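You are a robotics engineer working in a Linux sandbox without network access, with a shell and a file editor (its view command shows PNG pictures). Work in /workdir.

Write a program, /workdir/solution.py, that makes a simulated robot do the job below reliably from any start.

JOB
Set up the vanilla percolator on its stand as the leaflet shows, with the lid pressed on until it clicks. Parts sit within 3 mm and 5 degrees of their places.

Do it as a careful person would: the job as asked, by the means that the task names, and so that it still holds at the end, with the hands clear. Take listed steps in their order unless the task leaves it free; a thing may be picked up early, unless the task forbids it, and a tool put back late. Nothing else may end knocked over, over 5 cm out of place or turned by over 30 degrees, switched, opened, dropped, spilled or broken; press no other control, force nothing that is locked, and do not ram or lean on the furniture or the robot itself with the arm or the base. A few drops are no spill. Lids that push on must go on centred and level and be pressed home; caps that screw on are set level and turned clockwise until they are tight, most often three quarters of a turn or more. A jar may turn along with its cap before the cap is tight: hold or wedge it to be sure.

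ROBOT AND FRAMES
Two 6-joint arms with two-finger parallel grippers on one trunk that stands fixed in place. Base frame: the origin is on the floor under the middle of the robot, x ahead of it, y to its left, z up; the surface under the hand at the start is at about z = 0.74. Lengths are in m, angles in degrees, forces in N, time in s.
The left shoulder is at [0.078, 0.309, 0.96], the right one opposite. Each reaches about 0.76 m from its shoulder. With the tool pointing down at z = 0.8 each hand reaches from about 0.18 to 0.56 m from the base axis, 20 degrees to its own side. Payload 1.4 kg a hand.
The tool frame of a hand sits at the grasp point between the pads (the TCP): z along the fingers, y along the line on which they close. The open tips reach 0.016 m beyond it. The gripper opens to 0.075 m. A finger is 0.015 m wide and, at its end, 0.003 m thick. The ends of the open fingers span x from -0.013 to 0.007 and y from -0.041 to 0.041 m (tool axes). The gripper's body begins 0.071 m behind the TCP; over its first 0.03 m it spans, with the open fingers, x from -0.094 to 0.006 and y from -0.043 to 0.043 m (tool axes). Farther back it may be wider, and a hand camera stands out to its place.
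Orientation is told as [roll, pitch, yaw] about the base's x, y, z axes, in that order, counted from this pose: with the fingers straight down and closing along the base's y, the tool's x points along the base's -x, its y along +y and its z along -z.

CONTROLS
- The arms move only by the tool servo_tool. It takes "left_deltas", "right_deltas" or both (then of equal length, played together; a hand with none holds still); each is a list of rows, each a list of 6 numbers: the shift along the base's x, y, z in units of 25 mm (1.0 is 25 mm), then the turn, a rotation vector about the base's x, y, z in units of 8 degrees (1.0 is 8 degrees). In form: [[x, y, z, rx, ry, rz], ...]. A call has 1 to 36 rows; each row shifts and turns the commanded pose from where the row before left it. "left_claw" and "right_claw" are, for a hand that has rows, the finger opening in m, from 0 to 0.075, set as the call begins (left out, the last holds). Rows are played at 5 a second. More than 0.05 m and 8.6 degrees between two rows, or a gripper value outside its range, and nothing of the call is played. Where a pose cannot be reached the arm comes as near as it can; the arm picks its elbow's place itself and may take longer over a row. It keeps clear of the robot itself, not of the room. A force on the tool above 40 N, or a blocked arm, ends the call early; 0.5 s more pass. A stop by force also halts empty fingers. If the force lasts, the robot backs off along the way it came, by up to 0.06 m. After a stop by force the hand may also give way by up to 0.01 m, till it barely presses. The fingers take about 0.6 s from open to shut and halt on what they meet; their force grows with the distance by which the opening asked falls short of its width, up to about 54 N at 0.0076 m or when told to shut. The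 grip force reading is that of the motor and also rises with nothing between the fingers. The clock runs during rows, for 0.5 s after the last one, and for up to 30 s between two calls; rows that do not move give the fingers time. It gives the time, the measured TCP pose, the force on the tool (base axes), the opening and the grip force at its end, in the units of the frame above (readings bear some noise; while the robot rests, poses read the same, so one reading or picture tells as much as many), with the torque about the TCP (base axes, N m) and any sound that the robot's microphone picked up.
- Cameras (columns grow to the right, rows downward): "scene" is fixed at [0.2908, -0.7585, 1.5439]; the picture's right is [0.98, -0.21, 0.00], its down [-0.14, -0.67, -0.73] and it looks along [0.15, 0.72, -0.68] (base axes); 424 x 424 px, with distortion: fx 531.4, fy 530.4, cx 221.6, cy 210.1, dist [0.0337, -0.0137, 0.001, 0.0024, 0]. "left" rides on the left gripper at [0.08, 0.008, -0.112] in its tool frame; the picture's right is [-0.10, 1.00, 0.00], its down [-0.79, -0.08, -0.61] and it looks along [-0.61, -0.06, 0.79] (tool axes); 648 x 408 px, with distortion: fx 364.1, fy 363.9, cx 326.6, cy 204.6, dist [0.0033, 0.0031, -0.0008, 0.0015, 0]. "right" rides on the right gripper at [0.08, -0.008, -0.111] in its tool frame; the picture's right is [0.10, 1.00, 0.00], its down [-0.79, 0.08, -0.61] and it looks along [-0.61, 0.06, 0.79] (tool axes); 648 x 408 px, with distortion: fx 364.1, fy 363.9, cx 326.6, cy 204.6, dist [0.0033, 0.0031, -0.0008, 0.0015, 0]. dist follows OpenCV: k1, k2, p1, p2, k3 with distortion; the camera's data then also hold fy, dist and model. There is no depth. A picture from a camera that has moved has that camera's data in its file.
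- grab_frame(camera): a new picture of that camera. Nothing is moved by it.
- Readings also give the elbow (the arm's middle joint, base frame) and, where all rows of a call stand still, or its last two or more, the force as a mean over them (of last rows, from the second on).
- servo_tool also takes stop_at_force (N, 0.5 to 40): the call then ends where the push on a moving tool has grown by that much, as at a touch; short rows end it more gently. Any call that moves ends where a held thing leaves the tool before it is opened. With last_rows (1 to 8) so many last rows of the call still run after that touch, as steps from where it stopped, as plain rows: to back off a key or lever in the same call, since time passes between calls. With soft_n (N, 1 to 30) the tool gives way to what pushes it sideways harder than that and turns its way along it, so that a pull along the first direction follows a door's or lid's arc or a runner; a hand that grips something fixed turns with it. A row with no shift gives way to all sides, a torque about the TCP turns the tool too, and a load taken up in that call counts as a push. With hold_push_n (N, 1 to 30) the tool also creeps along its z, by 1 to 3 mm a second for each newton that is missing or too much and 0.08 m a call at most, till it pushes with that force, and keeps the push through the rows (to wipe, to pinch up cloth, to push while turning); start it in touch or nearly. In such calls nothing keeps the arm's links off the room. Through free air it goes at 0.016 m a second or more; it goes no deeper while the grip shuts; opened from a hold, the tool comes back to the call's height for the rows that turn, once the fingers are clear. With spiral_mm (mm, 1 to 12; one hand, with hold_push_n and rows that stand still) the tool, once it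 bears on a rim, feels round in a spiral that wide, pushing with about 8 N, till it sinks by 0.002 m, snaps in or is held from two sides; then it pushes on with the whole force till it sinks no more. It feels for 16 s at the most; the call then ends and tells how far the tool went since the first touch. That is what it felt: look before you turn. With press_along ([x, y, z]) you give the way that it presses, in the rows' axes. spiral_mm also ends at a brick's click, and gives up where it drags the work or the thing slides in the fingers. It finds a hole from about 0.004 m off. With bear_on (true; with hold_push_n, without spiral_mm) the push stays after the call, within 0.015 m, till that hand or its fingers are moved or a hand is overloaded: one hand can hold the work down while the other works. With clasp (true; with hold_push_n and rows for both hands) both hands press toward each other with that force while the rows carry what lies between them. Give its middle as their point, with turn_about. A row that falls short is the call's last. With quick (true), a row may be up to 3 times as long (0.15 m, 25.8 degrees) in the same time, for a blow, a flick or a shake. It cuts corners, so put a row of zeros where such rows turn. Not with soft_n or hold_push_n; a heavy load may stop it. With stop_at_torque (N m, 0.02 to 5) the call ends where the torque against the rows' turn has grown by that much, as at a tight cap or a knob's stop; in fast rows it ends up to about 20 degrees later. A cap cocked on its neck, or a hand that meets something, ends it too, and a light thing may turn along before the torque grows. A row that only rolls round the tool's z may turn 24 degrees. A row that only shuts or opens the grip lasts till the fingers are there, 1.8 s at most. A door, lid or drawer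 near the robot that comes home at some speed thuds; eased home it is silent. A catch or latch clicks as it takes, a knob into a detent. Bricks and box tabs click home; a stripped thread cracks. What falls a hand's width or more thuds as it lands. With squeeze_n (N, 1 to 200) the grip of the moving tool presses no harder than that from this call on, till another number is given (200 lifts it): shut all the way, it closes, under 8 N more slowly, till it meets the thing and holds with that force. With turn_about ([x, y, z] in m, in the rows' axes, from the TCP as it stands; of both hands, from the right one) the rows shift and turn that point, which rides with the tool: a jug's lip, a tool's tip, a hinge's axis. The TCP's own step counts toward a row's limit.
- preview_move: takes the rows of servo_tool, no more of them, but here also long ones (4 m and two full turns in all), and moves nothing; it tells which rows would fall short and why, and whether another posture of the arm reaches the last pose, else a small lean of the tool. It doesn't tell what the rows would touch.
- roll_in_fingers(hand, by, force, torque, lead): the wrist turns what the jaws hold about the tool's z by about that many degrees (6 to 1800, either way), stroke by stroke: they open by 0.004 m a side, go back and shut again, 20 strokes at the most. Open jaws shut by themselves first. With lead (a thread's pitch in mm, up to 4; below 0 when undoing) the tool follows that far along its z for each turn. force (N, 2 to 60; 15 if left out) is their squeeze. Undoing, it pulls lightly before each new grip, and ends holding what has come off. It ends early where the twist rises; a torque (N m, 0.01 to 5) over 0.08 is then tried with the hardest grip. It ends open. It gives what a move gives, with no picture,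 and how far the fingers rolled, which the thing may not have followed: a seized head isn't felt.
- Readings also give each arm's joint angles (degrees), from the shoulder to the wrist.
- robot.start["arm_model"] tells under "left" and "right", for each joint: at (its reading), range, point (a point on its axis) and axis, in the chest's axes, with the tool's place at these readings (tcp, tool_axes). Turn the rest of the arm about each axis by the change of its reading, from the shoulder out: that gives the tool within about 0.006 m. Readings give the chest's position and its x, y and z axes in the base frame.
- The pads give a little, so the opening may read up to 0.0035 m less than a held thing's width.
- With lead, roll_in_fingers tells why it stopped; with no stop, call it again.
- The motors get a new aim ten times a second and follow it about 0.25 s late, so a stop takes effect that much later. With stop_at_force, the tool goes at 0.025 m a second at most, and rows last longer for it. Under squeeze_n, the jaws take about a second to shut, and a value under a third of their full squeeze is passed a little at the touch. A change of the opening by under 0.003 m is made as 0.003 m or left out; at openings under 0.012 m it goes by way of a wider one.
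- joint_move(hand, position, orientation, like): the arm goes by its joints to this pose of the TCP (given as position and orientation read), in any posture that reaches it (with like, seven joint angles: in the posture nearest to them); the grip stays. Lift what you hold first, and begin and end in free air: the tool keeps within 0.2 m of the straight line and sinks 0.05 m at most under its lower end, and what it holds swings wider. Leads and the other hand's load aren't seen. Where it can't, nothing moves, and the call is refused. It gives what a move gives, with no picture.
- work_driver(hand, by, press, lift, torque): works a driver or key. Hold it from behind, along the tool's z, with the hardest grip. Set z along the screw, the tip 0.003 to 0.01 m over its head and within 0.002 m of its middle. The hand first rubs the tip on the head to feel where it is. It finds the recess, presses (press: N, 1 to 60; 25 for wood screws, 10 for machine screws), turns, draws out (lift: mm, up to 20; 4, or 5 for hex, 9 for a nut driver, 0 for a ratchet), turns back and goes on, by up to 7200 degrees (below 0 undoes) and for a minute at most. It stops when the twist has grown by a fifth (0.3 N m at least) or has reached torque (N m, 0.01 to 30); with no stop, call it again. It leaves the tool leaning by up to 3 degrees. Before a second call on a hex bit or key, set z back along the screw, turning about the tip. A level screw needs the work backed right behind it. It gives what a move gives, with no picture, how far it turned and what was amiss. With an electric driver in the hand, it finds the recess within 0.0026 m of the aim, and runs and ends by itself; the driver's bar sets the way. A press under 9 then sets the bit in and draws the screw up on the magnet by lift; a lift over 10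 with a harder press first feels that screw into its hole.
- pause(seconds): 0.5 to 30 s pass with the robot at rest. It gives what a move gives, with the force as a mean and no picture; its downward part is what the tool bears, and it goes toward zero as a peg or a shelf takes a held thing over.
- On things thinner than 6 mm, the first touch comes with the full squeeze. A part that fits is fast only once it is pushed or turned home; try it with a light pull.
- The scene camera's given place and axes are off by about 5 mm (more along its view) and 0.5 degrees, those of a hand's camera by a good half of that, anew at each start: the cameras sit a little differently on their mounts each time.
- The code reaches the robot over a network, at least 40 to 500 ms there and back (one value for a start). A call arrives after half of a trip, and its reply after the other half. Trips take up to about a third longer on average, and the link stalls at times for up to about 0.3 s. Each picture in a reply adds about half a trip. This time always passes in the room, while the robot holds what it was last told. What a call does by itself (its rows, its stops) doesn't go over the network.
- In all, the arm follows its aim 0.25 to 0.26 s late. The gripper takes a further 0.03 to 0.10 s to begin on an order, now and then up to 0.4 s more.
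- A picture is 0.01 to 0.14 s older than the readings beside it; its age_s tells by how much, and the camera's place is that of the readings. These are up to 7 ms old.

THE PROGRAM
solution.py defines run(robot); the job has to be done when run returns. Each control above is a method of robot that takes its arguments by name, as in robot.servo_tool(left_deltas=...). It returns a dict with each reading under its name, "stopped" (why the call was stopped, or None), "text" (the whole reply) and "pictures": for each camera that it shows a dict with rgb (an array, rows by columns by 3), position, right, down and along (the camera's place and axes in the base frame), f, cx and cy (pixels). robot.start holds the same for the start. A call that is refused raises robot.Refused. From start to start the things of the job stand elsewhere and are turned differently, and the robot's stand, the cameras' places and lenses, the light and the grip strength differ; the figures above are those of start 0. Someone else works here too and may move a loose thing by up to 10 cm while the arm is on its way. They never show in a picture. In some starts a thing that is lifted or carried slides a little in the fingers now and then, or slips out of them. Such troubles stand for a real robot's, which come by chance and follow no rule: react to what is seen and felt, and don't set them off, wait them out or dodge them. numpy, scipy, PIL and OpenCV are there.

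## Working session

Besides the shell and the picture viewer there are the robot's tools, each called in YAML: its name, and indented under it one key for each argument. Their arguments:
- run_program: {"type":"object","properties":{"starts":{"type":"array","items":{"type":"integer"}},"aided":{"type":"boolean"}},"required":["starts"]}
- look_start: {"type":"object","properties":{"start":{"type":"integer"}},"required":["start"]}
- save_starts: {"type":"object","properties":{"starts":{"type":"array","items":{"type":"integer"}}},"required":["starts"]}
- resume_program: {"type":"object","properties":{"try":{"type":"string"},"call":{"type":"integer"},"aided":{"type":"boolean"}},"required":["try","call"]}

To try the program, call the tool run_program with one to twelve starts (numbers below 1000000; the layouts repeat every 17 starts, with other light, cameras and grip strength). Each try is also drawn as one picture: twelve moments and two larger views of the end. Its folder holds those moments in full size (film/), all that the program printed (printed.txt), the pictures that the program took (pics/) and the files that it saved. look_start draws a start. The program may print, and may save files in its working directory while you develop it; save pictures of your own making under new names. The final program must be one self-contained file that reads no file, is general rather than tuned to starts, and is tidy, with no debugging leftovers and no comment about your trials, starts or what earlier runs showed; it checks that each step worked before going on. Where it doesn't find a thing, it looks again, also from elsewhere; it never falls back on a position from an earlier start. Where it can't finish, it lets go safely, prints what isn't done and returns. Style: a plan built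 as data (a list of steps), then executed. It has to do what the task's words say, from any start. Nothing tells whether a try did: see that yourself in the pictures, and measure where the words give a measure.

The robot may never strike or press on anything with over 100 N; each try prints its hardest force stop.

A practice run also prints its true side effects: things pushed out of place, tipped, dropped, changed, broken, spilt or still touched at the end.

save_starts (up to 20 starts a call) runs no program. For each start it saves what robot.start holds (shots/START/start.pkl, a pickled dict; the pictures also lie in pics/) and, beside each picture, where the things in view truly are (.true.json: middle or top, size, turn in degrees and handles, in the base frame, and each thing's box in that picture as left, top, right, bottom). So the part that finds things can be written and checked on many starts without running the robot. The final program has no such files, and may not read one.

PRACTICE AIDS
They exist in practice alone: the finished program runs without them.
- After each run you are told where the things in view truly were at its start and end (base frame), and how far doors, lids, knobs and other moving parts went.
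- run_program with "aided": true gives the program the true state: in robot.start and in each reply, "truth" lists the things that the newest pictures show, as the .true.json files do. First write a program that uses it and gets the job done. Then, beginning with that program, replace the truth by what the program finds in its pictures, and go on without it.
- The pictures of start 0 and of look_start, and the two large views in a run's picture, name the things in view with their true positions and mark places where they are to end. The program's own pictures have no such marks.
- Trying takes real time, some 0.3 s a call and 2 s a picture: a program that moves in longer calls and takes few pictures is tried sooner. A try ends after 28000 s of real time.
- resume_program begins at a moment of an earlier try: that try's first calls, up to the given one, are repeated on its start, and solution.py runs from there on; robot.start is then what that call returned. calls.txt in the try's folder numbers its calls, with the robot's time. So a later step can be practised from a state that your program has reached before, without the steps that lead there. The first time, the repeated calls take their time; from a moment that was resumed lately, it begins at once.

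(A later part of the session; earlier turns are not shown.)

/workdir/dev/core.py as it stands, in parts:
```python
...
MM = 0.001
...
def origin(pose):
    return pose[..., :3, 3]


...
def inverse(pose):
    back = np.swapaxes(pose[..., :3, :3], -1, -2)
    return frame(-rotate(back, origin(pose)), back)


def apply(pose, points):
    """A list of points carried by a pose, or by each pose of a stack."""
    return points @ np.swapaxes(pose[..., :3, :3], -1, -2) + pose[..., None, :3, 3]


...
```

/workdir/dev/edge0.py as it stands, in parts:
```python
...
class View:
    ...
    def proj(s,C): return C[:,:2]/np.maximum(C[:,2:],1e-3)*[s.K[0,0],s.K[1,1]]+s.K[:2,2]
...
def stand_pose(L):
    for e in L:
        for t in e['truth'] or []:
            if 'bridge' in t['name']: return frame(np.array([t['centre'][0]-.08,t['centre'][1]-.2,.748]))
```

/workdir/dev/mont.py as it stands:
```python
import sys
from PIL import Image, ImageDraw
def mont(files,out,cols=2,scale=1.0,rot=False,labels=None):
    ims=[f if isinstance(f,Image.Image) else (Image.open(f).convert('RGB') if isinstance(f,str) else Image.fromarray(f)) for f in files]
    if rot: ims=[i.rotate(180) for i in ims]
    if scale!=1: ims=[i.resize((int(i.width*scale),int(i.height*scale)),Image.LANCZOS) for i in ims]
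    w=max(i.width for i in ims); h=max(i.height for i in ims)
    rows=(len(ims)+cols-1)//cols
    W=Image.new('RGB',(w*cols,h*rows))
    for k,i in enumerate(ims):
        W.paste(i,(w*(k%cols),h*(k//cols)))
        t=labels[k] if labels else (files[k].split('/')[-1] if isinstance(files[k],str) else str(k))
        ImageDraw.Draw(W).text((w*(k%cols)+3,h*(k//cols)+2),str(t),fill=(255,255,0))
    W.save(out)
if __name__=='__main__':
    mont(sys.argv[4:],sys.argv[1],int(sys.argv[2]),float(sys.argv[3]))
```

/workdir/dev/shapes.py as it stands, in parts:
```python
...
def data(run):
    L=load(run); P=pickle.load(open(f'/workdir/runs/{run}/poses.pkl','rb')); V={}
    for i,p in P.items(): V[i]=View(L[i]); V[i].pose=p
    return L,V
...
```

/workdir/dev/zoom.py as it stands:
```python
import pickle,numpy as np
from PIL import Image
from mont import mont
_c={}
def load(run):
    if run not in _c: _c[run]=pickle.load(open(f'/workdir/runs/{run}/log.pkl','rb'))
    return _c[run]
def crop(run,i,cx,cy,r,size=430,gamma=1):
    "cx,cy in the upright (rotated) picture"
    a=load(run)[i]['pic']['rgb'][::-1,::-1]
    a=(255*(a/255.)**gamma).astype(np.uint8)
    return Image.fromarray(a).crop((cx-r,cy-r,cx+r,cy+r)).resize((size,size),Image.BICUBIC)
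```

```bash
cd /workdir/dev; export OMP_NUM_THREADS=1 OPENBLAS_NUM_THREADS=1; cat > t4.py <<'EOF'
from core import *; import pickle,sys,collections
np.set_printoptions(precision=2,suppress=True,linewidth=200,formatter={'float':lambda v:'%5.2f'%v})
for run in sys.argv[1:]:
  L,am=pickle.load(open(f'/workdir/runs/{run}/log.pkl','rb'))
  for h in('right','left'):
    E=[e for e in L if e['h']==h]
    for a,b in zip(E,E[1:]):
        if b['tag'][:2]=='A4' and h=='right' and run==sys.argv[1]: print(b['tag'],'daim',(origin(b['aim'])-origin(a['aim']))*1e3,'dread',(origin(b['read'])-origin(a['read']))*1e3,'lag',(origin(b['aim'])-origin(b['read']))*1e3, b['r']['time']-a['r']['time'])
    for law in('A_','A4','B_','B4','C_','D_'):
        lag=np.array([(origin(b['aim'])-origin(b['read']))*1e3 for b in E if b['tag'][:2]==law]); print(run,h,law,lag.mean(0),lag.std(0))
EOF
python3 t4.py 008_start4 008_start16
```

```text
A4_0 daim [-3.05 -0.30 -0.27] dread [-2.20 -0.40 -3.80] lag [ 0.80  0.74  2.58] 1.5000000000000036
A4_1 daim [-0.87  0.09  3.51] dread [-0.30 -0.80  3.10] lag [ 0.23  1.63  3.00] 1.6999999999999957
A4_2 daim [-0.55  0.90  0.41] dread [-1.60  1.40  1.30] lag [ 1.27  1.13  2.11] 1.6000000000000014
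A4_3 daim [ 1.05 -0.50 -0.89] dread [-0.40 -0.10 -0.10] lag [ 2.73  0.73  1.32] 1.5
A4_0 daim [ 3.23 -0.93 -1.21] dread [ 4.10 -0.20  0.90] lag [ 1.85 -0.00 -0.79] 1.6000000000000014
A4_1 daim [-0.86 -0.73 -2.09] dread [ 0.30 -0.40 -0.20] lag [ 0.69 -0.33 -2.68] 1.5
A4_2 daim [-1.17 -0.32 -1.88] dread [-1.40 -0.10 -2.70] lag [ 0.92 -0.55 -1.85] 1.6000000000000014
A4_3 daim [ 0.24 -0.22  0.82] dread [ 0.00 -0.50 -0.40] lag [ 1.16 -0.27 -0.64] 1.5
A4_0 daim [ 1.35 -1.00  1.41] dread [ 1.50 -1.30  0.60] lag [ 1.01  0.02  0.18] 1.5999999999999943
A4_1 daim [-0.15  0.30  0.81] dread [ 0.00  0.30  0.00] lag [ 0.86  0.02  0.99] 1.5
A4_2 daim [-0.15 -0.00  0.81] dread [-0.10 -0.30  0.10] lag [ 0.81  0.32  1.71] 1.6000000000000014
A4_3 daim [-0.05  0.30  0.71] dread [ 0.20  0.60  2.30] lag [ 0.56  0.02  0.12] 1.6000000000000014
A4_0 daim [ 0.04  2.44 -2.91] dread [-0.10  1.30 -0.30] lag [ 0.70  1.17 -2.49] 1.5
A4_1 daim [ 0.12  1.14 -2.60] dread [ 0.70  1.40 -0.20] lag [ 0.12  0.91 -4.89] 1.6000000000000014
A4_2 daim [-0.58 -0.27 -2.40] dread [-0.70 -0.20 -2.60] lag [ 0.24  0.84 -4.70] 1.6000000000000014
A4_3 daim [ 0.15 -0.06  0.18] dread [ 0.00  0.10 -3.20] lag [ 0.39  0.68 -1.32] 1.5
A4_0 daim [-0.41 -0.32  2.64] dread [-0.80 -1.20  0.00] lag [ 0.78  1.56  1.32] 1.5
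A4_1 daim [ 0.37  0.88  2.64] dread [ 0.40  1.70  0.80] lag [ 0.75  0.73  3.16] 1.5999999999999943
A4_2 daim [-0.03 -0.83  1.83] dread [ 0.90 -0.60  2.60] lag [-0.19  0.50  2.40] 1.6000000000000014
A4_3 daim [-0.92 -0.22 -0.78] dread [-0.50 -0.20  1.20] lag [-0.60  0.48  0.42] 1.5
A4_0 daim [ 0.56 -2.76 -1.17] dread [-1.00 -2.80 -1.60] lag [ 0.96  0.52  0.85] 1.6000000000000014
A4_1 daim [ 1.56  0.04  0.44] dread [ 1.20 -0.40  2.20] lag [ 1.32  0.96 -0.91] 1.5
A4_2 daim [ 0.35  0.44 -1.77] dread [ 0.80  0.20  0.10] lag [ 0.86  1.19 -2.78] 1.5999999999999943
A4_3 daim [-0.46  0.23 -1.87] dread [-0.40  1.70 -1.60] lag [ 0.81 -0.27 -3.05] 1.6000000000000085
008_start4 right A_ [ 0.95  0.33  0.22] [ 0.89  1.36  2.32]
008_start4 right A4 [ 0.79  0.53 -0.25] [ 0.64  0.59  2.29]
008_start4 right B_ [ 0.87  0.34  0.50] [ 0.76  1.35  2.73]
008_start4 right B4 [ 1.12  0.37  1.48] [ 0.95  1.09  2.34]
008_start4 right C_ [ 0.74  0.64  1.69] [ 0.96  0.50  1.49]
008_start4 right D_ [-0.39  0.18  3.90] [ 0.75  0.58  1.31]
008_start4 left A_ [ 0.56 -1.02  1.41] [ 0.69  1.21  2.74]
008_start4 left A4 [ 1.32 -0.51  0.90] [ 0.92  0.74  3.23]
008_start4 left B_ [ 0.85 -1.35  1.71] [ 0.80  1.38  3.34]
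008_start4 left B4 [ 1.25 -1.47  1.20] [ 1.04  1.14  3.12]
008_start4 left C_ [ 2.40 -2.52  1.55] [ 0.80  0.98  1.42]
008_start4 left D_ [ 3.16 -3.79  1.07] [ 0.86  0.70  1.37]
008_start16 right A_ [ 1.08 -0.03  1.88] [ 0.97  1.01  1.53]
008_start16 right A4 [ 1.04 -0.52  0.62] [ 0.76  0.67  2.15]
008_start16 right B_ [ 0.50 -0.87 -0.46] [ 1.10  1.09  2.53]
008_start16 right B4 [ 0.24 -1.32  0.86] [ 0.87  1.21  2.06]
008_start16 right C_ [-1.04 -1.37  1.86] [ 0.88  0.65  1.24]
008_start16 right D_ [-2.56 -2.72  2.76] [ 0.65  0.63  1.36]
008_start16 left A_ [ 0.35  0.58  0.80] [ 0.91  1.07  3.23]
008_start16 left A4 [ 0.68  0.16  0.90] [ 0.68  0.87  2.93]
008_start16 left B_ [ 0.77  0.74  0.11] [ 0.81  1.47  3.06]
008_start16 left B4 [ 1.32  0.02  0.87] [ 0.61  1.09  2.80]
008_start16 left C_ [ 2.10 -1.35 -0.52] [ 0.86  0.83  1.16]
008_start16 left D_ [ 3.06 -2.53 -1.36] [ 0.74  0.63  1.67]
```

```bash
cd /workdir/dev && export OMP_NUM_THREADS=1 OPENBLAS_NUM_THREADS=1 && python3 -c "
from zoom import *
L=load('006_start13')
idx=[i for i,e in enumerate(L) if e['tag']=='other' and e['cam']=='right']
print([(i,L[i]['last']['left_orientation']) for i in idx])
g=lambda a:(255*(a/255.)**.6).astype(np.uint8)
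mont([g(L[i]['pic']['rgb'][::-1,::-1]) for i in idx[:4]]+[g(L[i+1]['pic']['rgb']) for i in idx[:2]],'../pics/m.png',2)
"
```

```text
[(47, [-0.6, -0.1, 0.0]), (49, [-0.3, -44.9, -14.5]), (51, [0.5, -45.2, -59.8]), (53, [0.2, -10.3, -99.8]), (55, [0.0, 0.0, 49.8]), (57, [-0.1, -44.5, 30.6])]
```

View /workdir/pics/m.png

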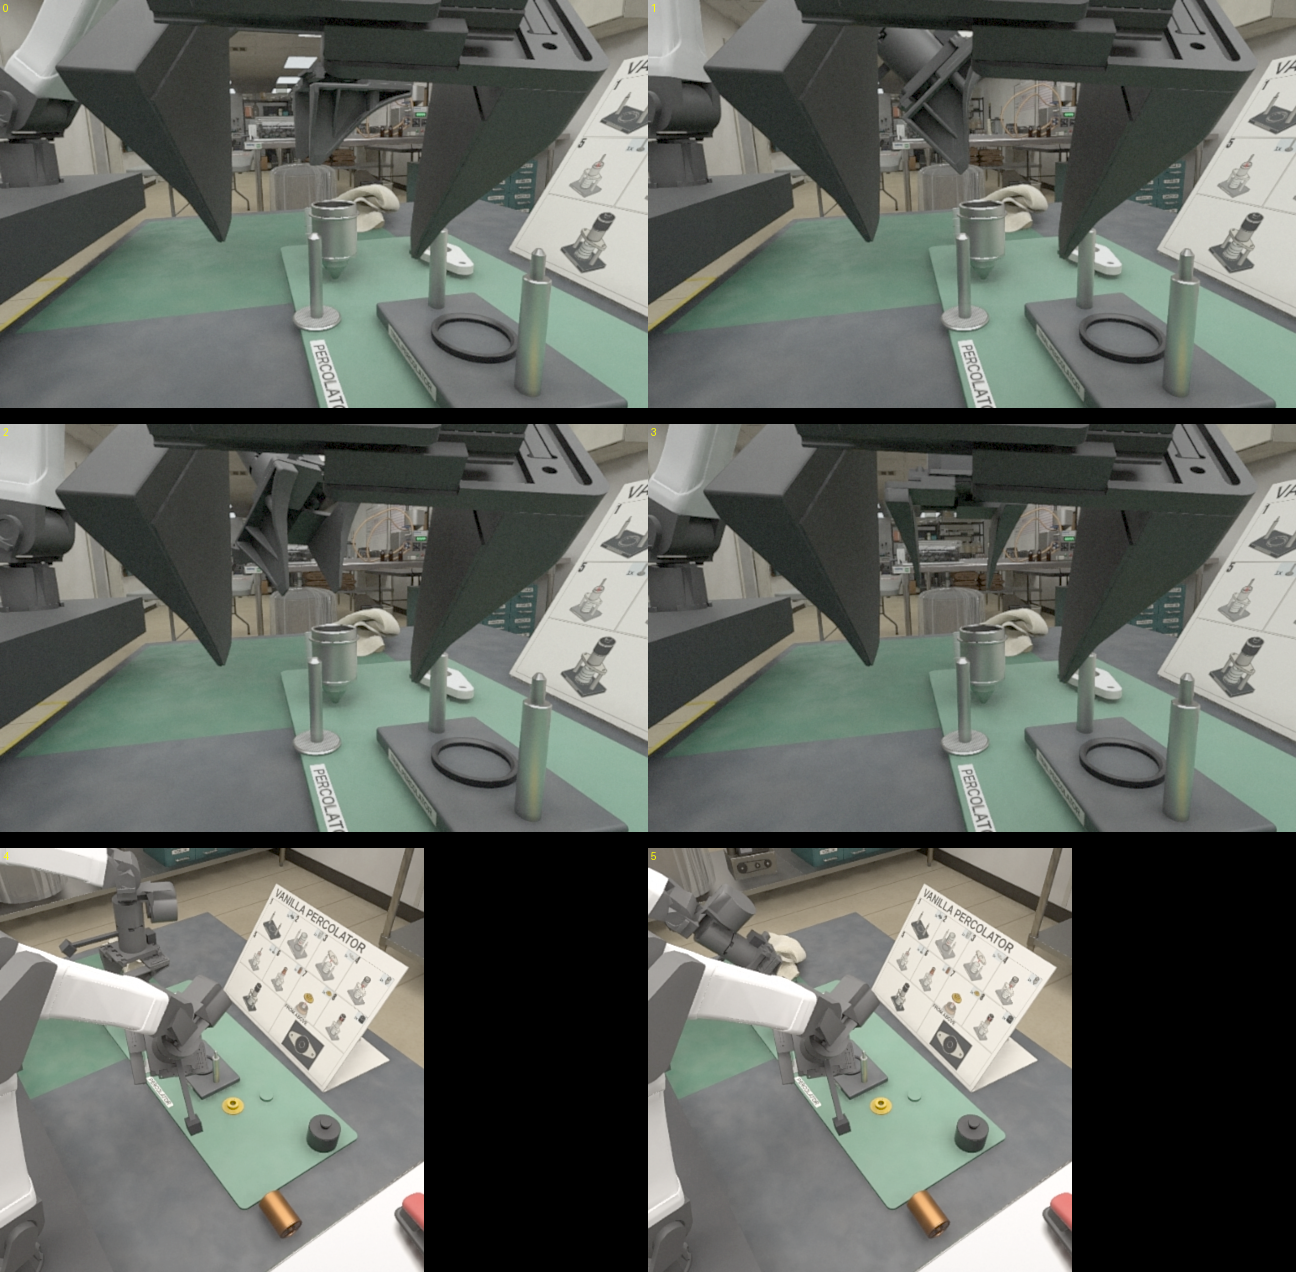

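```bash
cd /workdir/dev && export OMP_NUM_THREADS=1 OPENBLAS_NUM_THREADS=1 && cat > t5.py <<'EOF'
from shapes import *
def rect(v,S,x,y,z,r,n=400):
    a=np.linspace(r,-r,n); P=np.stack(np.broadcast_arrays(x+a[:,None],y+a[None,:],z),-1).reshape(-1,3)*MM
    uv=v.proj(apply(inverse(v.pose)@S,P)).reshape(n,n,2).astype(np.float32); im=cv2.remap((255*(v.rgb/255.)**.7).astype(np.uint8),uv[...,0],uv[...,1],cv2.INTER_CUBIC)
    st=10 if r<100 else 50
    for k in range(int(-r//st),int(r//st)+1):
        p=int(round((r-k*st)/(2*r)*(n-1)))
        for q in range(int(-r//st),int(r//st)+1): cv2.circle(im,(p,int(round((r-q*st)/(2*r)*(n-1)))),2 if k==0 and q==0 else 1,(255,0,0),-1)
    return im
L,V=data('005_start4'); S=stand_pose(L); L2,V2=data('005_start15'); S2=stand_pose(L2)
print(sorted(V))
out=[rect(V[8],S,-110,0,0,60),rect(V[48],S,-60,220,0,40),rect(V[48],S,-60,220,30,40),rect(V[31],S,80,-140,7,40) if 31 in V else rect(V[8],S,80,-140,7,40),rect(V[8],S,80,-140,0,40),rect(V[59],S,80,200,0,70),rect(V[3],S,-100,-470,152,200),rect(V[25],S,0,-470,152,200),rect(V[27],S,0,-470,-8,200)]
mont(out,'../pics/m.png',3)
EOF
python3 t5.py
```

```text
[1, 2, 3, 4, 5, 6, 7, 8, 9, 10, 11, 12, 13, 14, 15, 16, 17, 18, 19, 20, 21, 22, 23, 24, 25, 26, 27, 28, 29, 30, 31, 32, 33, 34, 35, 36, 37, 38, 39, 40, 41, 42, 43, 44, 45, 46, 47, 48, 49, 50, 51, 52, 53, 54, 55, 56, 57, 58, 59, 60, 61]
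```

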